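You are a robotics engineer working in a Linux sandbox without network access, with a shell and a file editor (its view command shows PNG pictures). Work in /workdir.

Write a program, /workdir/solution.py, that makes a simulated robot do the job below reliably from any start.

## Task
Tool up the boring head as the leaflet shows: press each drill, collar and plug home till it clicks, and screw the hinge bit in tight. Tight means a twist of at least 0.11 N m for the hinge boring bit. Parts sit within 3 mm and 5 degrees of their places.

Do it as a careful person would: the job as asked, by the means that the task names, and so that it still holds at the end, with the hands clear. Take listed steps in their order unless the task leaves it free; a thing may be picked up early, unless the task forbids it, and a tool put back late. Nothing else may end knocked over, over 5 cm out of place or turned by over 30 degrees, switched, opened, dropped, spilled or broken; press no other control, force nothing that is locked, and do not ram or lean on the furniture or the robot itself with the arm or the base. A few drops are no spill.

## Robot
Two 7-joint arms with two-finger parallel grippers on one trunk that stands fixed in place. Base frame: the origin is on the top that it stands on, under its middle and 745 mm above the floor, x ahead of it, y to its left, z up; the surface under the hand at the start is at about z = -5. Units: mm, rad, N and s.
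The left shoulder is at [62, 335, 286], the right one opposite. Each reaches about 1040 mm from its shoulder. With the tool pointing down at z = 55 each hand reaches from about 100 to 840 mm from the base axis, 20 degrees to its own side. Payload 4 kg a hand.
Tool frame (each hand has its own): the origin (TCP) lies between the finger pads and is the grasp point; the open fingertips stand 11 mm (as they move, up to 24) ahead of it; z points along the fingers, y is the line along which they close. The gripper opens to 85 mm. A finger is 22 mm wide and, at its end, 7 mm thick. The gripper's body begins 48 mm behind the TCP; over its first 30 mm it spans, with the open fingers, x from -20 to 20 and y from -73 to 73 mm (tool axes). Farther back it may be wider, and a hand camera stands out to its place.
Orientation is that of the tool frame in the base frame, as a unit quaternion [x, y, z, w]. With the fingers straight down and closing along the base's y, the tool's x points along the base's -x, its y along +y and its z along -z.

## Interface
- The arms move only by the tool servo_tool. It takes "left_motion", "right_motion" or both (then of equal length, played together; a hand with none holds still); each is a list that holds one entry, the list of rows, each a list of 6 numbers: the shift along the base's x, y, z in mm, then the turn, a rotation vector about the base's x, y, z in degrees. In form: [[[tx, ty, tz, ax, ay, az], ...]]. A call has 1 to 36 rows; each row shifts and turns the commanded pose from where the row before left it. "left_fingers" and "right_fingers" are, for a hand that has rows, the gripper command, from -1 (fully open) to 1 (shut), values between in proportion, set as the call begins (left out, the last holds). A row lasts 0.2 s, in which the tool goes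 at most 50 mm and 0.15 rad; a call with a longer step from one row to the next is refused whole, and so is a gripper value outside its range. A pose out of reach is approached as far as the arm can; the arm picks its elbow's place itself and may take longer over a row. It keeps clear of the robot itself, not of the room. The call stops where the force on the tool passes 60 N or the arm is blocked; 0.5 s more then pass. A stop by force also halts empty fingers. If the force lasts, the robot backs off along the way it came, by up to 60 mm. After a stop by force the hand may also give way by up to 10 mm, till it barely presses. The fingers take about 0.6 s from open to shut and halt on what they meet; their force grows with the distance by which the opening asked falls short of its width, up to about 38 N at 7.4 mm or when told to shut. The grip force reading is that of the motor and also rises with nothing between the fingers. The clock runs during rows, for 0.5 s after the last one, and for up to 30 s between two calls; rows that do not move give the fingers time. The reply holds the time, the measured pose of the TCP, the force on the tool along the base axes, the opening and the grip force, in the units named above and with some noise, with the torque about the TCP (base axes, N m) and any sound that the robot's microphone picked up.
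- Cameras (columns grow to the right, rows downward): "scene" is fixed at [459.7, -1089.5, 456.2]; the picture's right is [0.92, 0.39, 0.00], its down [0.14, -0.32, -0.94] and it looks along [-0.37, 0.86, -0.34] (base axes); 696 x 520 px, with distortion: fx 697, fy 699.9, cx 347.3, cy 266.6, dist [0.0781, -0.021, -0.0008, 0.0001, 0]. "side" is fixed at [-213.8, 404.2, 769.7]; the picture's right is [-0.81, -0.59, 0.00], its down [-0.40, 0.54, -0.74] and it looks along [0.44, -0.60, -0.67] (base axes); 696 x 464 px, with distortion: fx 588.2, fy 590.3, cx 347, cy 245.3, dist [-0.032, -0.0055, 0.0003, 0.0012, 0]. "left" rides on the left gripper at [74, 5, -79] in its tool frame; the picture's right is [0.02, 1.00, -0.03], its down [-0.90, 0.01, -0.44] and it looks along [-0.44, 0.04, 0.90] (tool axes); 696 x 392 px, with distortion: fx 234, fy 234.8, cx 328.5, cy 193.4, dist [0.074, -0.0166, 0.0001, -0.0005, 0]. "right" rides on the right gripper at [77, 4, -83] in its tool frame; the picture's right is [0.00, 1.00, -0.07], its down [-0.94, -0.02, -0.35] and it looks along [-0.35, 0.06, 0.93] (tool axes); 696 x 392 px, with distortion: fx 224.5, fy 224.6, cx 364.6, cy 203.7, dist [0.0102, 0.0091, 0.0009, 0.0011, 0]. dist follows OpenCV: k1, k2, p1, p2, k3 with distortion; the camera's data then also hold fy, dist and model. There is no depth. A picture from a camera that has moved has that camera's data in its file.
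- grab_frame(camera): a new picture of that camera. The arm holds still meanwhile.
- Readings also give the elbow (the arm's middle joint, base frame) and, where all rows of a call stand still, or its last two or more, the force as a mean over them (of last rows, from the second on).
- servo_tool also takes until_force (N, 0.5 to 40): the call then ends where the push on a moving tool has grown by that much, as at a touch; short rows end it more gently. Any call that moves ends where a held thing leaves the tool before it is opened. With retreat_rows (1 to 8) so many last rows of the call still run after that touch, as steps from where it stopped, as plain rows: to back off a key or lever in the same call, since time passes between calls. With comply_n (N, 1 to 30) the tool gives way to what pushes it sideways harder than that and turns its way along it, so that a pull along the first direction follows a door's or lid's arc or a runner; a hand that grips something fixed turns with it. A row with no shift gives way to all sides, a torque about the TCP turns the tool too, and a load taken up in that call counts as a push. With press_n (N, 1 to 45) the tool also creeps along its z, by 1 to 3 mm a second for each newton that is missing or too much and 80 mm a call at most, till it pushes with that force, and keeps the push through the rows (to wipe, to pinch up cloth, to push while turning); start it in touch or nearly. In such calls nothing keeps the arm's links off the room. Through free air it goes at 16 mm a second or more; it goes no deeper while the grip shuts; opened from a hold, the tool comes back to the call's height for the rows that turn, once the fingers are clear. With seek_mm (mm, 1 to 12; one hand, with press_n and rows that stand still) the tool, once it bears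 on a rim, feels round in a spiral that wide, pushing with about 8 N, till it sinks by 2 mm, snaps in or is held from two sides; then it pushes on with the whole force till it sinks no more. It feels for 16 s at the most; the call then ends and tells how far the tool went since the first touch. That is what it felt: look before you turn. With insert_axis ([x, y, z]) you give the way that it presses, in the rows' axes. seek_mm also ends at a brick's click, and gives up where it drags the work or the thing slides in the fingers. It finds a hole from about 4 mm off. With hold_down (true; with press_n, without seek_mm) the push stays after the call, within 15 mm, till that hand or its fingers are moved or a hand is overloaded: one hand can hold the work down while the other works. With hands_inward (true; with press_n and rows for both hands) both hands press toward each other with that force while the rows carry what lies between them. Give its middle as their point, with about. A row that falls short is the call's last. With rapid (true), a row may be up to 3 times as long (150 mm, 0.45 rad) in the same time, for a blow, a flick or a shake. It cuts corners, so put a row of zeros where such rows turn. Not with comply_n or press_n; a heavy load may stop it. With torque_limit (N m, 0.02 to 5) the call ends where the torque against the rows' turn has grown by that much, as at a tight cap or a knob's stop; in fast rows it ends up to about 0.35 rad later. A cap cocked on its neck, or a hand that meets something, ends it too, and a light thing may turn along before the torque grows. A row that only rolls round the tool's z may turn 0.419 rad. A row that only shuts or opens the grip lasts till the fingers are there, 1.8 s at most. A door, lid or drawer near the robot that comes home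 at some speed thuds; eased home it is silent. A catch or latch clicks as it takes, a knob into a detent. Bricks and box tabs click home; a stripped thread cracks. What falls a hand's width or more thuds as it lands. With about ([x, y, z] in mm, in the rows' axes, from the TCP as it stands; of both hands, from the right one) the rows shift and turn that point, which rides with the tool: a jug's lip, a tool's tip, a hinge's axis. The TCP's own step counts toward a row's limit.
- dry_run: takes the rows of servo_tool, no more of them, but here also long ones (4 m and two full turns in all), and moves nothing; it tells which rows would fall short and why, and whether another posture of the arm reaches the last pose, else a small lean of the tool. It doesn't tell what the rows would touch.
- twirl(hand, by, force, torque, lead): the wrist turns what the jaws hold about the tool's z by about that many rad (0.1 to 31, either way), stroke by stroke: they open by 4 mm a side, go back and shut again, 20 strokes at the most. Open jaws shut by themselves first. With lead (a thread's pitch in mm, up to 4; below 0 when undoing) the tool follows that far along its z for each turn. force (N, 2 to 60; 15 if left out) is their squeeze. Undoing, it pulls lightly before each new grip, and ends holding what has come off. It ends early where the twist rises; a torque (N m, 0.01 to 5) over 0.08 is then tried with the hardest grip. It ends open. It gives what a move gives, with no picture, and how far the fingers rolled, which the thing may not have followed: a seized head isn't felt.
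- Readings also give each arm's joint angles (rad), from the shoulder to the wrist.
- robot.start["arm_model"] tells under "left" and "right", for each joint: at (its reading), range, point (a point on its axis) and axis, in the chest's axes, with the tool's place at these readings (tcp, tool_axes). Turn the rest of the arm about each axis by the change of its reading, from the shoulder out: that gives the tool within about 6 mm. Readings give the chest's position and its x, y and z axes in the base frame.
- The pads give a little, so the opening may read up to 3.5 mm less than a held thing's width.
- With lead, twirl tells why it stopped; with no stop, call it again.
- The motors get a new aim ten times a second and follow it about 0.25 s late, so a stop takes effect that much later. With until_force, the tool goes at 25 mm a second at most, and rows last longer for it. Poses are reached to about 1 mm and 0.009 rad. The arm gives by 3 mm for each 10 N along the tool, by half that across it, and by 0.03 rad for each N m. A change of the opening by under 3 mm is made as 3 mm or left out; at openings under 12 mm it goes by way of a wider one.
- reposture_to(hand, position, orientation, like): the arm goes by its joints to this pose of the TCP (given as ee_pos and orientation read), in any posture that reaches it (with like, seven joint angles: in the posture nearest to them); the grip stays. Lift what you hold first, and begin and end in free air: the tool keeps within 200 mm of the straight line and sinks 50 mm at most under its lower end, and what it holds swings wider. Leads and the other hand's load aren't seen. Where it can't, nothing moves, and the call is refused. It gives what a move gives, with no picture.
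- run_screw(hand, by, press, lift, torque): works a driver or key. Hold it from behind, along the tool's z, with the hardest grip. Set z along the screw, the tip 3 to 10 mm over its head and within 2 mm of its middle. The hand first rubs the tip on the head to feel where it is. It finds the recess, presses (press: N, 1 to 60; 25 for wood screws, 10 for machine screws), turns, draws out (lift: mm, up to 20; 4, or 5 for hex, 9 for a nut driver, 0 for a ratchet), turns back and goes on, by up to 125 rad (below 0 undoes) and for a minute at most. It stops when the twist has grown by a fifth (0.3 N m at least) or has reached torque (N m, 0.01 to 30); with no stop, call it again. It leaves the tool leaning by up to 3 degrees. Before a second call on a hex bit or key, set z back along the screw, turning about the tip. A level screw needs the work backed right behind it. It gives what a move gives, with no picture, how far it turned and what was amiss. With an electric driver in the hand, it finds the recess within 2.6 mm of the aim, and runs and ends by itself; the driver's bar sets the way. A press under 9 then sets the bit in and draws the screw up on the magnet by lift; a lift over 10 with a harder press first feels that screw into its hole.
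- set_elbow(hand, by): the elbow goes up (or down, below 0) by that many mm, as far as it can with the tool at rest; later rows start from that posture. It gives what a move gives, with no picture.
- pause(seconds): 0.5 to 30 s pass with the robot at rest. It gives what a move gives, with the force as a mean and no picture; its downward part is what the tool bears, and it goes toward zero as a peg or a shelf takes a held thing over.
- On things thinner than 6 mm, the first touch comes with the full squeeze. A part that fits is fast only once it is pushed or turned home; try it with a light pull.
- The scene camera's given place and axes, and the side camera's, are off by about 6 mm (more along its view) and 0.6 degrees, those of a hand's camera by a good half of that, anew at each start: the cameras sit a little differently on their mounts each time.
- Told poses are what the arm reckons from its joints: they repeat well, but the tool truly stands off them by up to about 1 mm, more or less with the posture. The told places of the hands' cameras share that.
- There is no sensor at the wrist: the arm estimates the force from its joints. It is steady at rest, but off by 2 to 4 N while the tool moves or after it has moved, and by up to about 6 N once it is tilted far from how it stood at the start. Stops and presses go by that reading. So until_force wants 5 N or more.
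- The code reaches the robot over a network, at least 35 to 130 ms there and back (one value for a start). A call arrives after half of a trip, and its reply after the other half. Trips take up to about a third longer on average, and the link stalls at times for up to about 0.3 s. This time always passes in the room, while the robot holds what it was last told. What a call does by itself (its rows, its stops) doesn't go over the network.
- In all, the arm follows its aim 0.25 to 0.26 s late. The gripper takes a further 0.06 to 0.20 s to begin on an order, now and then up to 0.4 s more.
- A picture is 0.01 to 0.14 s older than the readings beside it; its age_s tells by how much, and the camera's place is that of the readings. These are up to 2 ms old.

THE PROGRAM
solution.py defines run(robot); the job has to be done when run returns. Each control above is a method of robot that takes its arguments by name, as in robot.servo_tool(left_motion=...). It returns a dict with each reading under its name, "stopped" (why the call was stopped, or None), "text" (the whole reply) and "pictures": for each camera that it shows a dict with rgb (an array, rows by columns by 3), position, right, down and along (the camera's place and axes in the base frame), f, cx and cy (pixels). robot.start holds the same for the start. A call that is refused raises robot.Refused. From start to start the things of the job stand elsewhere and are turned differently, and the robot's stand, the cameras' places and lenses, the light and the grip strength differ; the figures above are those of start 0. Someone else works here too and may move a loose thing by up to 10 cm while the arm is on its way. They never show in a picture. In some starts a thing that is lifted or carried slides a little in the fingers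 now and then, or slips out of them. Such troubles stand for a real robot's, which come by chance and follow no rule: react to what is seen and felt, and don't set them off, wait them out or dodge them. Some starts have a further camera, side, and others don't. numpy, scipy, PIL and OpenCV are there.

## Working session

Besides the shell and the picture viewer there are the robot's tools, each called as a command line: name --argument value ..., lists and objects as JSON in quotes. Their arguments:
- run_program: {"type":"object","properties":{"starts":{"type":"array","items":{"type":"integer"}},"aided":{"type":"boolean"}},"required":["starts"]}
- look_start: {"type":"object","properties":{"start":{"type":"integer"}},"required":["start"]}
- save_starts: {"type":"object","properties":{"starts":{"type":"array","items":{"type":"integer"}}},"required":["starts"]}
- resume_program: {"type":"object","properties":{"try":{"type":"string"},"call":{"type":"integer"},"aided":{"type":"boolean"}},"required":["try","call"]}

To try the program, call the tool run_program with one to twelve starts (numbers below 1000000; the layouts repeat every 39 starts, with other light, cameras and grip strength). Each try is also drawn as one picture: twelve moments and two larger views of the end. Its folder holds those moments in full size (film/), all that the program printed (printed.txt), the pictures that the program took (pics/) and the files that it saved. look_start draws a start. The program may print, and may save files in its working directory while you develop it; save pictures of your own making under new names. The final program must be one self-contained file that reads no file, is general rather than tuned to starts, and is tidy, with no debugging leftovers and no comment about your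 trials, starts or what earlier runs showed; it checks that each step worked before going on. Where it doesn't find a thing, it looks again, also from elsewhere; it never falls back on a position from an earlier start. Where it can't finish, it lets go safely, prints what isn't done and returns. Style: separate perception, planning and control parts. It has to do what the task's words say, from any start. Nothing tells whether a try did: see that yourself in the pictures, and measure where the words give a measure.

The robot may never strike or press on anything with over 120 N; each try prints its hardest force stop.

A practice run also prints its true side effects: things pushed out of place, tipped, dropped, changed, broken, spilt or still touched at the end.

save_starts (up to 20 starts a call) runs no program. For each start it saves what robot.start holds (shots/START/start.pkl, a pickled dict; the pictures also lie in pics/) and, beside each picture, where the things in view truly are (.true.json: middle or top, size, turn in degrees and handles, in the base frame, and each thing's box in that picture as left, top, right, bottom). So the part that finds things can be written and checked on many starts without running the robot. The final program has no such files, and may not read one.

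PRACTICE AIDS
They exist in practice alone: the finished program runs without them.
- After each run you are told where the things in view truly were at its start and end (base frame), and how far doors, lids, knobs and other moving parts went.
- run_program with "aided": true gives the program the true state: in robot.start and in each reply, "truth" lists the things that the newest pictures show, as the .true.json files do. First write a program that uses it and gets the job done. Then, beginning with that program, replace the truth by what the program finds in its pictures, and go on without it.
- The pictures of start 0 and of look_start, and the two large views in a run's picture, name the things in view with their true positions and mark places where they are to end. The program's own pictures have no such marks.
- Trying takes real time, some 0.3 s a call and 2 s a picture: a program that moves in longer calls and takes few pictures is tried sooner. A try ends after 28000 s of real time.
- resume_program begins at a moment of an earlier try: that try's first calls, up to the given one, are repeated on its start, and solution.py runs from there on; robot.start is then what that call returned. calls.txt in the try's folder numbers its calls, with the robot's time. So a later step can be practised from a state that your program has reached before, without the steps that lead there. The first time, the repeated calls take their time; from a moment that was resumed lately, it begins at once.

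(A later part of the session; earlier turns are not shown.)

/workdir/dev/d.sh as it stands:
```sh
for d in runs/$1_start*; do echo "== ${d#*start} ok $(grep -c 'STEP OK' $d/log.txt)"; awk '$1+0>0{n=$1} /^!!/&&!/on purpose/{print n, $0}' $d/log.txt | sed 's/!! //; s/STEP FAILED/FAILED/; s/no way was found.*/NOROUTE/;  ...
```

run_program --starts '[0,4,23,25,26,38]' --aided true

```text
start 0: the program ran to its end; ended at 3292 s after 1739 calls; force stops 0; side effects: none; picture: runs/025_start0/film.png
truly, at the start (base frame, mm): thin black drill middle [208.0, 168.0, 39.0], turned -93.0 degrees; thin orange drill middle [165.0, -584.0, 39.0], turned -93.0 degrees; thin black drill middle [231.0, -485.0, 39.0], turned -93.0 degrees; thin orange drill middle [266.0, 113.0, 39.0], turned -93.0 degrees; thin black drill middle [269.0, 164.0, 39.0], turned -93.0 degrees; thick black drill middle [202.0, 64.0, 39.0], turned -93.0 degrees; thick orange drill middle [168.0, -533.0, 39.0], turned -93.0 degrees; countersink collar middle [214.0, -534.0, 28.0], turned -101.0 degrees; countersink collar middle [195.0, -571.0, 28.0], turned -102.0 degrees; blanking plug middle [349.0, -3.0, 4.0], turned 99.0 degrees; blanking plug middle [124.0, -207.0, 4.0], turned -131.0 degrees; hinge boring bit middle [332.0, 129.0, 7.0], turned 106.0 degrees; boring head leaflet middle [490.0, -139.0, 132.0], turned -97.0 degrees
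truly, at the end (base frame, mm): thin black drill middle [216.0, -127.0, 102.0], turned -126.0 degrees; thin orange drill middle [215.0, -157.0, 102.0], turned -48.0 degrees; thin black drill middle [209.0, -247.0, 102.0], turned 177.0 degrees; thin orange drill middle [211.0, -217.0, 102.0], turned -136.0 degrees; thin black drill middle [213.0, -187.0, 102.0], turned -139.0 degrees; thick black drill middle [220.0, -67.0, 102.0], turned -126.0 degrees; thick orange drill middle [208.0, -277.0, 102.0], turned 117.0 degrees; countersink collar middle [220.0, -67.0, 111.0], turned 11.0 degrees; countersink collar middle [208.0, -277.0, 111.0], turned 79.0 degrees; blanking plug middle [218.0, -97.0, 83.0], turned 87.0 degrees; blanking plug middle [11.0, -57.0, 7.0], turned -86.0 degrees; hinge boring bit middle [203.0, -356.0, 96.0], turned 28.0 degrees

start 4: the program ran to its end; ended at 8402 s after 3581 calls; force stops 0; side effects: none; picture: runs/025_start4/film.png
truly, at the start (base frame, mm): thin black drill middle [434.0, -396.0, 40.0], turned -53.0 degrees; thin orange drill middle [402.0, -352.0, 40.0], turned -53.0 degrees; thin black drill middle [-20.0, 213.0, 40.0], turned -53.0 degrees; thin orange drill middle [31.0, 252.0, 40.0], turned -53.0 degrees; thin black drill middle [420.0, -270.0, 40.0], turned -53.0 degrees; thick black drill middle [46.0, 125.0, 40.0], turned -53.0 degrees; thick orange drill middle [64.0, 208.0, 40.0], turned -53.0 degrees; countersink collar middle [449.0, -331.0, 28.0], turned -103.0 degrees; countersink collar middle [367.0, -298.0, 28.0], turned 116.0 degrees; blanking plug middle [8.0, 96.0, 3.0], turned -6.0 degrees; blanking plug middle [536.0, -382.0, 3.0], turned -132.0 degrees; hinge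 boring bit middle [-60.0, 246.0, 16.0], turned 138.0 degrees; boring head leaflet middle [380.0, 122.0, 121.0], turned -52.0 degrees
truly, at the end (base frame, mm): thin black drill middle [215.0, -56.0, 106.0], turned -147.0 degrees; thin orange drill middle [196.0, -30.0, 106.0], turned -53.0 degrees; thin black drill middle [253.0, -107.0, 106.0], turned 36.0 degrees; thin orange drill middle [-49.0, 61.0, 1.0], turned -43.0 degrees; thin black drill middle [177.0, -5.0, 106.0], turned -55.0 degrees; thick black drill middle [64.0, 45.0, 1.0], turned 176.0 degrees; thick orange drill middle [441.0, 373.0, 1.0], turned 29.0 degrees; countersink collar middle [449.0, -331.0, 28.0], turned -103.0 degrees; countersink collar middle [367.0, -298.0, 28.0], turned 116.0 degrees; blanking plug middle [157.0, 21.0, 86.0], turned 52.0 degrees; blanking plug middle [517.0, -401.0, 8.0], turned 76.0 degrees; hinge boring bit middle [35.0, 68.0, 6.0], turned -108.0 degrees
solution.py:623: RuntimeWarning: divide by zero encountered in divide
  pixels = np.float32(local[..., :2] * (self.zoom / local[..., 2:]) + self.n)

start 23: the program ran to its end; ended at 2199 s after 1201 calls; force stops 0; side effects: none; picture: runs/025_start23/film.png
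truly, at the start (base frame, mm): thin black drill middle [304.0, -578.0, 40.0], turned -81.0 degrees; thin orange drill middle [186.0, 168.0, 40.0], turned -81.0 degrees; thin black drill middle [255.0, 125.0, 40.0], turned -81.0 degrees; thin orange drill middle [348.0, -465.0, 40.0], turned -81.0 degrees; thin black drill middle [203.0, 64.0, 40.0], turned -81.0 degrees; thick black drill middle [295.0, -526.0, 40.0], turned -81.0 degrees; thick orange drill middle [247.0, 177.0, 40.0], turned -81.0 degrees; countersink collar middle [281.0, -494.0, 28.0], turned -152.0 degrees; countersink collar middle [366.0, -509.0, 28.0], turned -97.0 degrees; blanking plug middle [306.0, 243.0, 4.0], turned -4.0 degrees; blanking plug middle [415.0, -500.0, 4.0], turned 104.0 degrees; hinge boring bit middle [99.0, 188.0, 7.0], turned 130.0 degrees; boring head leaflet middle [552.0, -260.0, 136.0], turned -82.0 degrees
truly, at the end (base frame, mm): thin black drill middle [267.0, -179.0, 103.0], turned -81.0 degrees; thin orange drill middle [271.0, -209.0, 103.0], turned -36.0 degrees; thin black drill middle [257.0, -118.0, 103.0], turned -81.0 degrees; thin orange drill middle [262.0, -148.0, 103.0], turned -81.0 degrees; thin black drill middle [276.0, -239.0, 103.0], turned -96.0 degrees; thick black drill middle [248.0, -58.0, 103.0], turned -69.0 degrees; thick orange drill middle [281.0, -269.0, 103.0], turned 70.0 degrees; countersink collar middle [248.0, -58.0, 113.0], turned -166.0 degrees; countersink collar middle [281.0, -269.0, 113.0], turned 2.0 degrees; blanking plug middle [252.0, -88.0, 84.0], turned -80.0 degrees; blanking plug middle [286.0, -300.0, 84.0], turned 154.0 degrees; hinge boring bit middle [293.0, -349.0, 97.0], turned 179.0 degrees

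start 25: the simulator could not run this start; take another

start 26: the program ran to its end; ended at 3018 s after 1515 calls; force stops 1, the hardest at 60 N; side effects: none; picture: runs/025_start26/film.png
truly, at the start (base frame, mm): thin black drill middle [266.0, 2.0, 40.0], turned -97.0 degrees; thin orange drill middle [195.0, -590.0, 40.0], turned -97.0 degrees; thin black drill middle [263.0, -544.0, 40.0], turned -97.0 degrees; thin orange drill middle [334.0, 48.0, 40.0], turned -97.0 degrees; thin black drill middle [188.0, -643.0, 40.0], turned -97.0 degrees; thick black drill middle [341.0, 101.0, 40.0], turned -97.0 degrees; thick orange drill middle [279.0, 108.0, 40.0], turned -97.0 degrees; countersink collar middle [247.0, -595.0, 28.0], turned 74.0 degrees; countersink collar middle [208.0, -557.0, 28.0], turned 82.0 degrees; blanking plug middle [403.0, -20.0, 3.0], turned 21.0 degrees; blanking plug middle [330.0, -245.0, 3.0], turned -121.0 degrees; hinge boring bit middle [185.0, -53.0, 7.0], turned -112.0 degrees
truly, at the end (base frame, mm): thin black drill middle [263.0, -247.0, 104.0], turned -15.0 degrees; thin orange drill middle [266.0, -216.0, 104.0], turned 143.0 degrees; thin black drill middle [270.0, -185.0, 104.0], turned -85.0 degrees; thin orange drill middle [259.0, -278.0, 104.0], turned -86.0 degrees; thin black drill middle [255.0, -309.0, 104.0], turned 98.0 degrees; thick black drill middle [159.0, -73.0, 1.0], turned -93.0 degrees; thick orange drill middle [251.0, -340.0, 104.0], turned -99.0 degrees; countersink collar middle [247.0, -595.0, 28.0], turned 74.0 degrees; countersink collar middle [251.0, -340.0, 114.0], turned 136.0 degrees; blanking plug middle [248.0, -371.0, 85.0], turned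 45.0 degrees; blanking plug middle [274.0, -155.0, 85.0], turned -155.0 degrees; hinge boring bit middle [242.0, -421.0, 98.0], turned 112.0 degrees

start 38: the program ran to its end; ended at 2502 s after 1305 calls; force stops 0; side effects: none; picture: runs/025_start38/film.png
truly, at the start (base frame, mm): thin black drill middle [331.0, -540.0, 45.0], turned -81.0 degrees; thin orange drill middle [284.0, 165.0, 45.0], turned -81.0 degrees; thin black drill middle [384.0, -477.0, 45.0], turned -81.0 degrees; thin orange drill middle [339.0, -593.0, 45.0], turned -81.0 degrees; thin black drill middle [222.0, 155.0, 45.0], turned -81.0 degrees; thick black drill middle [239.0, 49.0, 45.0], turned -81.0 degrees; thick orange drill middle [292.0, 112.0, 45.0], turned -81.0 degrees; countersink collar middle [371.0, -535.0, 34.0], turned -63.0 degrees; countersink collar middle [393.0, -576.0, 34.0], turned -90.0 degrees; blanking plug middle [223.0, 216.0, 9.0], turned -9.0 degrees; blanking plug middle [221.0, -353.0, 9.0], turned -35.0 degrees; hinge boring bit middle [379.0, 102.0, 12.0], turned 121.0 degrees; boring head leaflet middle [606.0, -289.0, 131.0], turned -91.0 degrees
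truly, at the end (base frame, mm): thin black drill middle [303.0, -192.0, 110.0], turned -21.0 degrees; thin orange drill middle [308.0, -223.0, 110.0], turned 18.0 degrees; thin black drill middle [312.0, -254.0, 110.0], turned -124.0 degrees; thin orange drill middle [298.0, -161.0, 110.0], turned -111.0 degrees; thin black drill middle [293.0, -130.0, 110.0], turned -65.0 degrees; thick black drill middle [283.0, -68.0, 110.0], turned -67.0 degrees; thick orange drill middle [317.0, -285.0, 110.0], turned -66.0 degrees; countersink collar middle [283.0, -68.0, 120.0], turned 24.0 degrees; countersink collar middle [317.0, -285.0, 120.0], turned 139.0 degrees; blanking plug middle [322.0, -316.0, 91.0], turned 144.0 degrees; blanking plug middle [288.0, -99.0, 91.0], turned 104.0 degrees; hinge boring bit middle [330.0, -366.0, 104.0], turned -39.0 degrees
```

```bash
cd /workdir; sh dev/d.sh 025 60 22
```

```text
== 0 ok 11
2 251 orange drill slipped in fingers;542 black drill could not be gripped;24 829 NOROUTE;1342 FAILED plug 8 plug could not be fitted;1499 collar moved;1572 hinge bit moved;
== 23 ok 12
1043 hinge bit moved;
== 25 ok 0

== 26 ok 10
359 FAILED black drill 0 black drill was not found;716 black drill moved;750 black drill is stuck;800 black drill could not be gripped;920 orange drill moved;1017 plug moved;2 1071 right arm stopped on its way: held thing left tool; com;1265 collar slipped in fingers;
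== 38 ok 12
158 black drill could not be gripped;1064 hinge bit moved;1110 hinge bit could not be gripped;1157 hinge bit moved;1215 hinge bit did not go in;
== 4 ok 5
122 reposture_to was refused: it found no way there; nothing;146 NOROUTE;163 reposture_to was refused: it found no way there; nothing;22 187 NOROUTE;765 FAILED black drill 0 black drill could not be fitted;807 reposture_to was refused: it found no way there; nothing;24 989 NOROUTE;1427 FAILED orange drill 5 orange drill could not be fitted;2 1636 orange drill slipped in fingers;1791 left arm stopped on its way: held thing left tool; comm;1847 reposture_to was refused: it found no way there; nothin;1972 NOROUTE;2017 right arm stopped on its way: arm was blocked (arm near;17 2042 NOROUTE;2530 FAILED orange drill 7 orange drill could not be fitted;23 2661 NOROUTE;3059 FAILED plug 8 plug could not be fitted;3121 right arm stopped on its way: held thing left tool; com;22 3140 NOROUTE;3550 FAILED hinge bit 9 hinge bit could not be fitted;
```

```bash
cd /workdir && ls -la runs/025_start25 runs/021_start25 | head -30; tail -n 3 runs/025_start25/log.txt | cut -c1-200; tail -n 3 runs/021_start25/log.txt | cut -c1-200; for d in runs/025_start*; do grep -oE '^[0-9]+ [0-9]+s/[0-9]+' $d/log.txt | tail -1; ls -l --time-style=full-iso $d/log.txt | awk '{print $7}'; done
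```

```text
runs/021_start25:
total 124
drwxr-xr-x  4 agent agent   4096 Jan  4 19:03 .
drwxr-xr-x 77 agent agent   4096 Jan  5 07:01 ..
drwxr-xr-x  2 agent agent   4096 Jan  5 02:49 .link
-rw-r--r--  1 agent agent    814 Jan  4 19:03 log.txt
drwxr-xr-x  2 agent agent   4096 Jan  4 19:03 pics
-rw-r--r--  1 agent agent      0 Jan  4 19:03 printed.txt
-rw-r--r--  1 agent agent 101396 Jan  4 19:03 solution.py
-rw-r--r--  1 agent agent   2125 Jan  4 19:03 views.jsonl

runs/025_start25:
total 144
drwxr-xr-x  4 agent agent   4096 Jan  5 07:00 .
drwxr-xr-x 77 agent agent   4096 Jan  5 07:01 ..
drwxr-xr-x  2 agent agent   4096 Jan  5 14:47 .link
-rw-r--r--  1 agent agent    812 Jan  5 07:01 log.txt
drwxr-xr-x  2 agent agent   4096 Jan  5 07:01 pics
-rw-r--r--  1 agent agent      0 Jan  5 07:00 printed.txt
-rw-r--r--  1 agent agent 120762 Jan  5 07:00 solution.py
-rw-r--r--  1 agent agent   2125 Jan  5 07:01 views.jsonl
6 10s/5 repos l  -> [290.2, -170.3, 334.7] F [0.2, 2.5, -2.6] T 0.05 o 85.1 {'dq': 0.01, 'q': [0.96, 0.63, -0.39, 0.92, 0.23, 1.63, 1.67]}
7 10s/5 servo l motion=[0,0,0,0,0,0,1] -> [290.2, -170.2, 334.7] F [0.1, 2.5, -2.6] T 0.02 o 85.1 
8 LOOK left view 0
6 10s/7 repos l  -> [289.8, -169.9, 335.4] F [0.9, 2.1, -0.4] T 0.04 o 85.1 {'dq': 0.01, 'q': [0.96, 0.63, -0.39, 0.93, 0.22, 1.62, 1.67]}
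7 10s/7 servo l motion=[0,0,0,0,0,0,1] -> [289.8, -169.8, 334.9] F [-0.4, 1.5, -0.1] T 0.02 o 85.1 
8 LOOK left view 0
1737 3292s/2629
07:45:01.951430912
1199 2199s/1897
07:32:32.255403512
7 10s/5
07:01:01.243334397
1515 3018s/2652
07:45:07.991431133
1301 2502s/2210
07:37:46.083414982
3555 8402s/8069
09:15:41.251629714
```

```bash
cd /workdir; ls; ls src dev; wc -l src/*; cat dev/build.sh; cat dev/tail.py; grep -n "while " src/*.py
```

```text
__pycache__
dev
pics
runs
shots
solution.py
src
start0
view
dev:
again.py
base0.py
build.sh
cam.py
cases.py
col.py
d.sh
drops.py
ed.py
fake0.py
inh.py
l.sh
leaf0.py
lib.py
mkposes.py
plancases.py
poses022.pkl
rel.py
s.sh
slid.py
slid2.py
summ.py
summ2.py
summ3.py
surv.py
t.py
t2.py
tail.py
trace.py
two.sh
world.py
x_collect.py
x_drop.py
x_rel.py
x_room.py
x_seat.py
x_sub.py

src:
a_common.py
b_percept.py
c_parts.py
d_kin.py
e_plan.py
f_moves.py
g_control.py
h_job.py
i_fit.py
   155 src/a_common.py
   327 src/b_percept.py
   438 src/c_parts.py
   101 src/d_kin.py
   179 src/e_plan.py
   315 src/f_moves.py
   199 src/g_control.py
   339 src/h_job.py
   290 src/i_fit.py
  2343 total
cd /workdir; cat src/*.py > solution.py
if [ "$1" != final ]; then cat dev/tail.py $@ >> solution.py; fi
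python3 -m py_compile solution.py


# ---- development harness ----
import json as _json, time as _time, sys as _sys, pickle as _pickle, builtins as _bi
_log = open('log.txt', 'w', buffering=1)
_meta = open('views.jsonl', 'w', buffering=1)
np.set_printoptions(suppress=True, precision=2, linewidth=200)
def dbg(*a): _bi.print('#', *a, file=_log)
def print(*a):
    _bi.print('!!', *a, file=_log)
    if str(a[0]).startswith('Stopped'): _bi.print(str(a[0])[:200])
_state = {'n': 0, 'truth': {}, 't0': _time.time()}
_call = Rig.call
def _logged(self, control, **k):
    h = k.get('hand') or k.get('camera') or ('left' if 'left_motion' in k else 'right')
    if h not in ('left', 'right'): h = 'left'
    a = {x: (np.round(np.sum(v[0], axis=0), 1).tolist() + [len(v[0])] if x.endswith('motion') else np.round(v, 2).tolist() if not isinstance(v, (str, bool)) else v) for x, v in k.items() if x not in ('hand', 'orientation', 'camera')}
    try:
        r = _call(self, control, **k)
    except Setback as e:
        _bi.print('REFUSED', control, h, a, e, file=_log); raise
    _state['n'] += 1
    if 'truth' in r: _state['truth'] = r['truth']
    g = self.reading
    if control == 'grab_frame':
        _meta.write(_json.dumps({'n': _state['n'], 'hand': k['camera'], 'p': g[h + '_ee_pos'], 'q': g[h + '_orientation'], 'open': g[h + '_opening'], 'truth': r.get('truth'), 'joints': {x: g[x + '_joint angles'] for x in ('left', 'right')}}) + '\n')
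        _state['v'] = _state.get('v', -1) + 1
        _bi.print(_state['n'], 'LOOK', h, 'view', _state['v'], file=_log); return r
    extra = {x: v for x, v in r.items() if not x.startswith(('left_', 'right_', 'chest', 'truth', 'text', 'pictures', 'time', 'left joints', 'right joints')) and v is not None}
    arm = self.arms[h]
    for x in list(extra):
        if x.startswith('stopped ') : del extra[x]
    if 'stopped' in extra: extra['stopped'] = extra['stopped'].split(': ', 1)[-1][:70]
    if arm.hold and r.get('truth'):
        c = arm.pose.world(arm.hold.part.centre); t = min(r['truth'], key=lambda t: norm(np.array(t.get('centre', [9999] * 3)) - c))
        extra['slid'] = np.round((np.array(t.get('centre', [0] * 3)) - c) @ arm.pose.R).astype(int).tolist(), int(t.get('tilt', 0) - np.degrees(angle_between(arm.pose.R @ arm.hold.part.axis, UP)))
    if 'like' in a: extra['dq'] = round(float(np.abs(np.array(a.pop('like')) - g[h + '_joint angles']).max()), 2); a.pop('position'); extra['q'] = np.round(g[h + '_joint angles'], 2).tolist()
    _bi.print(_state['n'], f"{g['time_s']:.0f}s/{_time.time() - _state['t0']:.0f}", control[:5], h[0], ' '.join(f"{x.replace(h + '_', '')[:7]}={v}" for x, v in a.items()).replace('.0,', ',').replace(', ', ','), '->', g[h + '_ee_pos'], 'F', g[h + '_force'], 'T', g[h + '_wrist_torque'][2], 'o', g[h + '_opening'], extra or '', file=_log)
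    if 'seek_mm' in k or control == 'twirl' or _state.get('verbose'): _bi.print('   TEXT', ' | '.join(l for l in r['text'].split('\n') if not l.startswith(('left_', 'right_', 'chest', 'time_s')))[:400], file=_log)
    return r
Rig.call = _logged

_run = run
def run(robot):
    import traceback
    try: _run(robot)
    except Exception:
        _bi.print(traceback.format_exc(), file=_log); raise
    dbg('END')
src/c_parts.py:213:    while len(patches) < most and merits.max() > 0.15:
src/e_plan.py:160:        while i < len(route) - 1:
src/h_job.py:78:        while arm.hand == "left" and self.head.frame.local(arm.model.shoulder + 270 * heading(bearing))[0] > -620:
src/h_job.py:154:        while len(chosen) < count:
src/h_job.py:157:        while chosen:
src/i_fit.py:283:        while steps:
```

```bash
cd /workdir; cat src/h_job.py
```

```text
# ======================================================================================
# The job
# ======================================================================================

# The leaflet's steps: each part with its socket, counted from the end away from the hinge spindle.
STEPS = (("thick black drill", 0), ("thin black drill", 2), ("thin orange drill", 3), ("thin black drill", 4),
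         ("thin orange drill", 5), ("thin black drill", 6), ("thick orange drill", 7),
         ("plug", 1), ("plug", 8), ("collar", 0), ("collar", 7), ("hinge bit", 9))


class Bench:
    """What is known of the workplace, and the arms' ways of moving and looking about in it."""

    def __init__(self, rig):
        self.rig = rig
        self.head = self.leaflet = None
        self.shapes = {}
        self.trays, self.holes, self.loose, self.fitted, self.views = [], [], [], [], []
        self.unsure, self.empty_grips = [], []

    def furniture(self):
        """The large solids that have been found."""
        solids = robot_solids() + [tray.solid for tray in self.trays]
        if self.head:
            solids += self.head.solids() + room_solids(self.head)
        return solids + (self.leaflet.solids() if self.leaflet else [])

    def unexplored(self):
        """The room that things not yet found might fill."""
        if not self.head:
            return [Solid.box(BASE, [-900, -1500, -100], [1500, 1200, 295])]
        solids = [solid for part in self.unsure for solid in part.solids()]
        solids += [] if self.leaflet else [Solid.box(self.head.frame, [-450, 110, -100], [450, 600, 215])]
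        return solids + ([] if self.holes else [Solid.box(self.head.frame, [-450, -90, -100], [450, 90, 10])])

    @contextmanager
    def keeping_clear_of(self, part):
        """Bars the room of a part that may or may not be there."""
        self.unsure.append(part)
        try:
            yield
        finally:
            self.unsure.remove(part)

    def loose_named(self, name):
        return [part for part in self.loose if part.name == name]

    def part_solids(self, without=None):
        return [solid for part in self.loose + self.fitted if part is not without for solid in part.solids()]

    def space(self, arm, without=None, ahead=False):
        """An arm's space as it is now or, planning ahead, with the other arm parked."""
        other = self.rig.other(arm)
        solids = self.furniture() + arm_solids(other.model, self.parked(other) if ahead else other.joints)
        groups = arm.hold.spheres() if arm.hold else hand_spheres(round(arm.opening))
        return Space(arm.model, solids, self.unexplored() + self.part_solids(without), groups, arm.refused)

    def move_joints(self, arm, q, pose=None):
        """Brings an arm to a posture, by another way if the robot refuses one."""
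        for tries_left in (4, 3, 2, 1, 0):
            try:
                return arm.travel(self.space(arm).path(arm.joints, q), pose)
            except Refusal:
                if not tries_left:
                    raise

    def go(self, arm, pose, q=None):
        self.park(self.rig.other(arm))
        if q is None:
            q, _ = self.space(arm).posture_for([pose], arm.joints)
        if q is None:
            raise Setback(f"the {arm.hand} arm cannot reach {pose.p.round()}")
        self.move_joints(arm, q, pose)

    def parked(self, arm):
        """The posture of an arm that is folded upright, with its hand away from the other arm."""
        bearing = -1.4 if arm.hand == "right" else self.head.yaw + np.pi / 2 + 0.2
        while arm.hand == "left" and self.head.frame.local(arm.model.shoulder + 270 * heading(bearing))[0] > -620:
            bearing += 0.05
        q = arm.model.signs * [bearing, -0.1, 0, 1.75, 0, 1.5, 0]
        q[6] = np.clip(arm.joints[6], -2.0, 2.0)
        return q

    def park(self, arm):
        if norm(arm.joints - self.parked(arm)) > 0.3:
            self.move_joints(arm, self.parked(arm))

    def look_from(self, arm, pose, q=None):
        self.go(arm, pose, q)
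        arm.rest()
        self.views.append(arm.look())
        return self.views[-1]

    def rise(self):
        for arm in self.rig.arms.values():
            for height, inward in ((335, 10), (370, 50)):
                p = arm.aim.p + inward * unit((arm.model.shoulder - arm.aim.p) * [1, 1, 0])
                arm.glide(Pose(np.append(p[:2], max(p[2], height)), arm.aim.R))

    def locate_head(self):
        arm = self.rig.arms["left"]
        for x, y, yaw in ((290, -170, 0.2), (230, -130, 0.55), (330, -190, 0.0), (230, -200, 0.0), (330, -130, 0.5)):
            view = self.look_from(arm, Pose(np.array([x, y, 335.0]), pointing_down(yaw)))
            self.head = find_head(view, -5.0)
            if self.head:
                return
        raise Setback("the boring head was not found")

    def locate_leaflet(self):
        """If it is not found, the room where it might stand stays barred."""
        frame = self.head.frame
        for places, distance in (((-90, 70), 380), ((-180, 0, 180), 420)):
            for along in places:
                self.look_at(frame.world([along, 230, 20]), distance, frame.R @ [0, -0.6, 0.8])
            self.leaflet = find_leaflet(self.views[-3:], self.head)
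            if self.leaflet:
                return

    def locate_tray(self, side):
        for looks in ([], [(325 * side, v, 240) for v in (-70, 70)], [(u * side, 0, 280) for u in (250, 400)]):
            self.look_over(looks)
            tray = find_tray(self.views, self.head, side)
            if tray:
                return tray
        raise Setback("a tray was not found")

    def calibrate_cameras(self):
        for _ in range(3):
            for side, arm in zip((-1, 1), self.rig.arms.values()):
                self.varied_looks(arm, 7)
                self.look_over([(150 * side, 90, 300), (150 * side, -90, 300), (325 * side, 0, 220), (400 * side, 0, 330)])
            head, error = calibrate(self.views, self.head)
            dbg('head', head.vector(), error)
            if error < 0.6:
                self.head = head
                return balance_colours(self.views, head)
        raise Setback("the sockets of the head could not be measured")

    def varied_looks(self, arm, count):
        """Looks at the head from as different sides as the arm can manage."""
        self.park(self.rig.other(arm))
        space = self.space(arm)
        rng = np.random.default_rng(len(self.views))
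        poses = [sighting_pose(self.head.frame.world([rng.uniform(-110, 110), 0, 0]),
                               pointing_down(rng.uniform(-np.pi, np.pi), rng.uniform(-0.6, 0.3), rng.uniform(-0.45, 0.45)),
                               rng.uniform(165, 230)) for _ in range(250)]
        poses = [p for p, room in zip(poses, space.hand_room(poses)) if room > 25]
        options = [(p, q) for p in poses for q, _ in [space.posture_for([p], arm.joints)]
                   if q is not None and space.effort(q[None], q)[0] < 0.2 and space.arm_room(q[None])[0] > 20]
        if not options:
            return
        traits = np.array([[*p.R[:, 0], *2 * p.R[:, 2], *p.p / 150] for p, _ in options])
        chosen = [int(np.argmin([norm(q - arm.joints) for _, q in options]))]
        while len(chosen) < count:
            chosen.append(int(norm(traits[:, None] - traits[chosen]).min(axis=1).argmax()))
        chosen = set(chosen)
        while chosen:
            nearest = min(chosen, key=lambda i: norm(options[i][1] - arm.joints))
            chosen.remove(nearest)
            with tolerated():
                self.look_from(arm, *options[nearest])

    def look_at(self, target, distance, side=UP, arms=None):
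        """Takes a picture of a place, from about this distance and as nearly from `side` as can be.
        None if no arm can."""
        sides = [unit(side)] + [unit(heading(a) * np.tan(lean) + UP) for lean in (0.25, 0.55, 0.85)
                                for a in np.arange(8) * np.pi / 4 + lean]
        sides = [s for s in sides if all(solid.entry(target + distance * s, -s) > distance - 25 for solid in self.furniture())]
        options = []
        for arm in arms or self.rig.arms.values():
            space = self.space(arm, ahead=True)
            poses, costs = [], []
            for s in sides or [UP]:
                for yaw in np.arange(10) * np.pi / 5:
                    axes = swing(pointing_down(yaw) @ SIGHT, -s) @ pointing_down(yaw)
                    for factor in (1.0, 1.25):
                        poses.append(sighting_pose(target, axes, distance * factor))
                        stale = any(norm(view.pose.p - poses[-1].world(CAMERA)) < 0.25 * distance for view in self.views[-3:])
                        costs.append(4 * angle_between(s, side) + 6 * (factor - 1) + angle_between(axes[:, 2], -UP) + 4 * stale)
            options += [(cost, arm, space, pose) for cost, pose, room in zip(costs, poses, space.hand_room(poses)) if room > 18]
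        plans = []
        for cost, arm, space, pose in sorted(options, key=lambda o: o[0]):
            if len(plans) > 3 and cost + 0.5 > min(p[0] for p in plans):
                break
            q, effort = space.posture_for([pose], arm.joints)
            if q is not None:
                plans.append((cost + effort, arm, pose, q))
        for _, arm, pose, q in sorted(plans, key=lambda p: p[0])[:4]:
            with tolerated():
                return self.look_from(arm, pose, q)
        return None

    def look_over(self, spots):
        """Pictures of places given in the head's frame, each with its distance."""
        for u, v, distance in spots:
            self.look_at(self.head.frame.world([u, v, -80]), distance)

    def survey(self):
        """Finds the head, the leaflet, the trays and the parts, and calibrates the hand cameras."""
        self.rise()
        self.locate_head()
        self.locate_leaflet()
        self.calibrate_cameras()
        self.shapes = {name: Shape(sections, self.head.scale) for name, sections in SECTIONS.items()}
        self.trays = [self.locate_tray(side) for side in (-1, 1)]
        doubtful = self.recognise(self.views, self.head.frame.p, 640, 0.33)
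        self.holes = [place for tray in self.trays for place in tray.places if self.has_hole(place)]
        for part in doubtful[:4]:
            if self.is_new(part):
                self.examine(part, 0.27)
        dbg('holes', len(self.holes), 'missing', self.missing())
        for name in self.missing():
            if name in self.missing():
                self.search(name, None)

    def has_hole(self, place):
        if any(norm(part.p - place) < 3 and part.shape.foot < 0 for part in self.loose):
            return True
        views = sorted(self.views, key=lambda view: norm(view.pose.p - place))[:5]
        found = [find_hole(view, place, 5.4 * self.head.scale, 2.5) for view in views if view.sees(place[None])[0]]
        return sum(hole is not None for hole in found) > 1 and not self.taken(place)

    def missing(self):
        names = [name for name, _ in STEPS]
        for part in self.loose + self.fitted:
            if part.name in names:
                names.remove(part.name)
        return names

    def taken(self, place):
        return bool(self.part_solids()) and Obstacles(self.part_solids()).distances(place[None] + 8 * UP).min() < 5

    def part_at(self, views, place, fit, least):
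        """The missing part that the views show at a place, or None."""
        names, solids = self.missing(), self.furniture() + self.part_solids()
        if fit is find_in_hole and names:
            names = [name for name, shape in self.shapes.items() if shape.foot < 0]
        patches = patches_at(views, place + 15 * UP, 62, solids, 6) if names else []
        fits = [fit(patches, name, self.shapes[name], place, solids) for name in sorted(set(names)) if patches]
        fits = [part for part in fits if part.score > least and colours_agree(patches, part)
                and sum(norm(part.centre - spot) < 8 for spot in self.empty_grips) < 2]
        part = max(fits, key=lambda part: part.score, default=None)
        if part: dbg('candidate', part.name, round(part.score, 2), part.centre, part.axis, np.round(part.note, 2))
        return part if part and part.name in self.missing() else None

    def is_new(self, part):
        return bool(part) and part.name in self.missing() and not self.taken(part.centre - 8 * UP)

    def note(self, part):
        if self.is_new(part):
            dbg('found', part.name, round(part.score, 2), part.centre, part.axis)
            self.loose.append(part)

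    def recognise(self, views, middle, reach, sure):
        """Notes the parts that the views show within some reach of a place, in holes or lying about.
        Those lying about with a score under `sure` are given back instead, the likeliest first."""
        for place in np.vstack([tray.places for tray in self.trays] + [self.head.sockets]):
            if norm((place - middle)[:2]) < reach and not self.taken(place):
                self.note(self.part_at(views, place, find_in_hole, 0.27))
        u, v, _ = self.head.frame.local(middle)
        area = grid(np.arange(-635, 635, 2.5), np.arange(-325, 455, 2.5))
        area = area[np.abs(area[:, 0, 1] - np.clip(v, -300, 400)) < reach][:, np.abs(area[0, :, 0] - np.clip(u, -600, 600)) < reach]
        doubtful = []
        for spot in odd_spots(views, self.head.frame.world(area), self.furniture(), self.part_solids())[:16]:
            part = None if self.taken(spot) else self.part_at(views, spot, find_resting, 0.16)
            if part and part.score < sure:
                doubtful.append(part)
            else:
                self.note(part)
        doubtful.sort(key=lambda part: -part.score)
        return [part for i, part in enumerate(doubtful) if all(norm(part.centre - p.centre) > 15 for p in doubtful[:i])]

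    def examine(self, part, least):
        """Looks closely, from three sides, at what may be a part, and notes it if it is one."""
        across, since = unit(np.cross(part.axis + 0.01 * self.head.frame.R[:, 0], UP)), len(self.views)
        with self.keeping_clear_of(part):
            for side in (across, np.cross(across, UP), -across):
                self.look_at(part.centre, 170, UP + 0.5 * side)
        if len(self.views) > since + 1:
            place = surface_below(part.centre[None], self.furniture())[0][0]
            place[2] = min(place[2], part.centre[2])
            self.note(self.part_at(self.views[since:], place, find_resting, least))

    def search_rounds(self, last_seen):
        """Series of looks, each with the middle and the reach of the area that it covers, and
        the score that a find must have: close by first, then all over the bench."""
        frame = self.head.frame
        wide = [([(frame.world([u, v, -80]), distance) for u in us for v in vs], frame.p, 640, least) for us, vs, distance, least in
                (((-420, -140, 140, 420), (-120, 110), 300, 0.27), ((520, 280, 0, -280, -520), (-200, 0, 200), 230, 0.24))]
        if last_seen is None:
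            return wide
        middle = np.append(last_seen[:2], self.head.bench_z)
        near = [([(middle + aside * heading(a), distance, UP + 0.45 * heading(a)) for a in self.head.yaw + np.radians(angles)],
                 middle, 200 + aside, least) for angles, aside, distance, least in
                (((60, 180, 300), 0, 270, 0.3), ((0, 120, 240), 60, 230, 0.26), ((45, 135, 225, 315), 60, 180, 0.2))]
        return [near[0], near[1], wide[0], near[2], wide[1]]

    def search(self, name, last_seen):
        """Looks for a part that is not where it was, until one more of this name is known."""
        since, known = len(self.views), len(self.loose_named(name))
        for looks, middle, reach, least in self.search_rounds(last_seen):
            for look in looks:
                self.look_at(*look)
            views = self.views[since:]
            self.loose = [part for part in self.loose if norm((part.p - middle)[:2]) > reach
                          or not is_gone(views, part, self.furniture() + self.part_solids(part))]
            for part in self.recognise(views, middle, reach, np.inf)[:3]:
                if self.is_new(part) and (len(self.loose_named(name)) <= known or part.score > 0.33):
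                    self.examine(part, least)
            dbg('missing', self.missing())
            if len(self.loose_named(name)) > known:
                return

    def confirm(self, part, views):
        """Whether a part is seen in its seat, in these views or else in further ones."""
        solids = self.furniture() + self.part_solids()
        for way in (0.6, -0.6, 0.1):
            if is_in_place(views, part, solids):
                return True
            with self.keeping_clear_of(part):
                view = self.look_at(part.centre, 190, UP + way * self.head.frame.R[:, 1])
            views = views + [view] if view else views
        return is_in_place(views, part, solids)

    def planner(self, part, shunned=()):
        spaces = {hand: (self.space(arm, without=part, ahead=True), arm.joints) for hand, arm in self.rig.arms.items()}
        return Planner(spaces, self.head.frame.R[:, 0], shunned)

    def stations(self, part):
        return way_stations(part, self.head, self.trays, self.holes, self.furniture(), self.part_solids(part))

    def route(self, part, seat, shunned=()):
        holes, flats, beds = self.stations(part)
        return self.planner(part, shunned).route(part, seat, flats if part.name in STEADY else holes, beds)

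    def find_again(self, views, part):
        return find_again(views, part, self.furniture() + self.part_solids(part))
```

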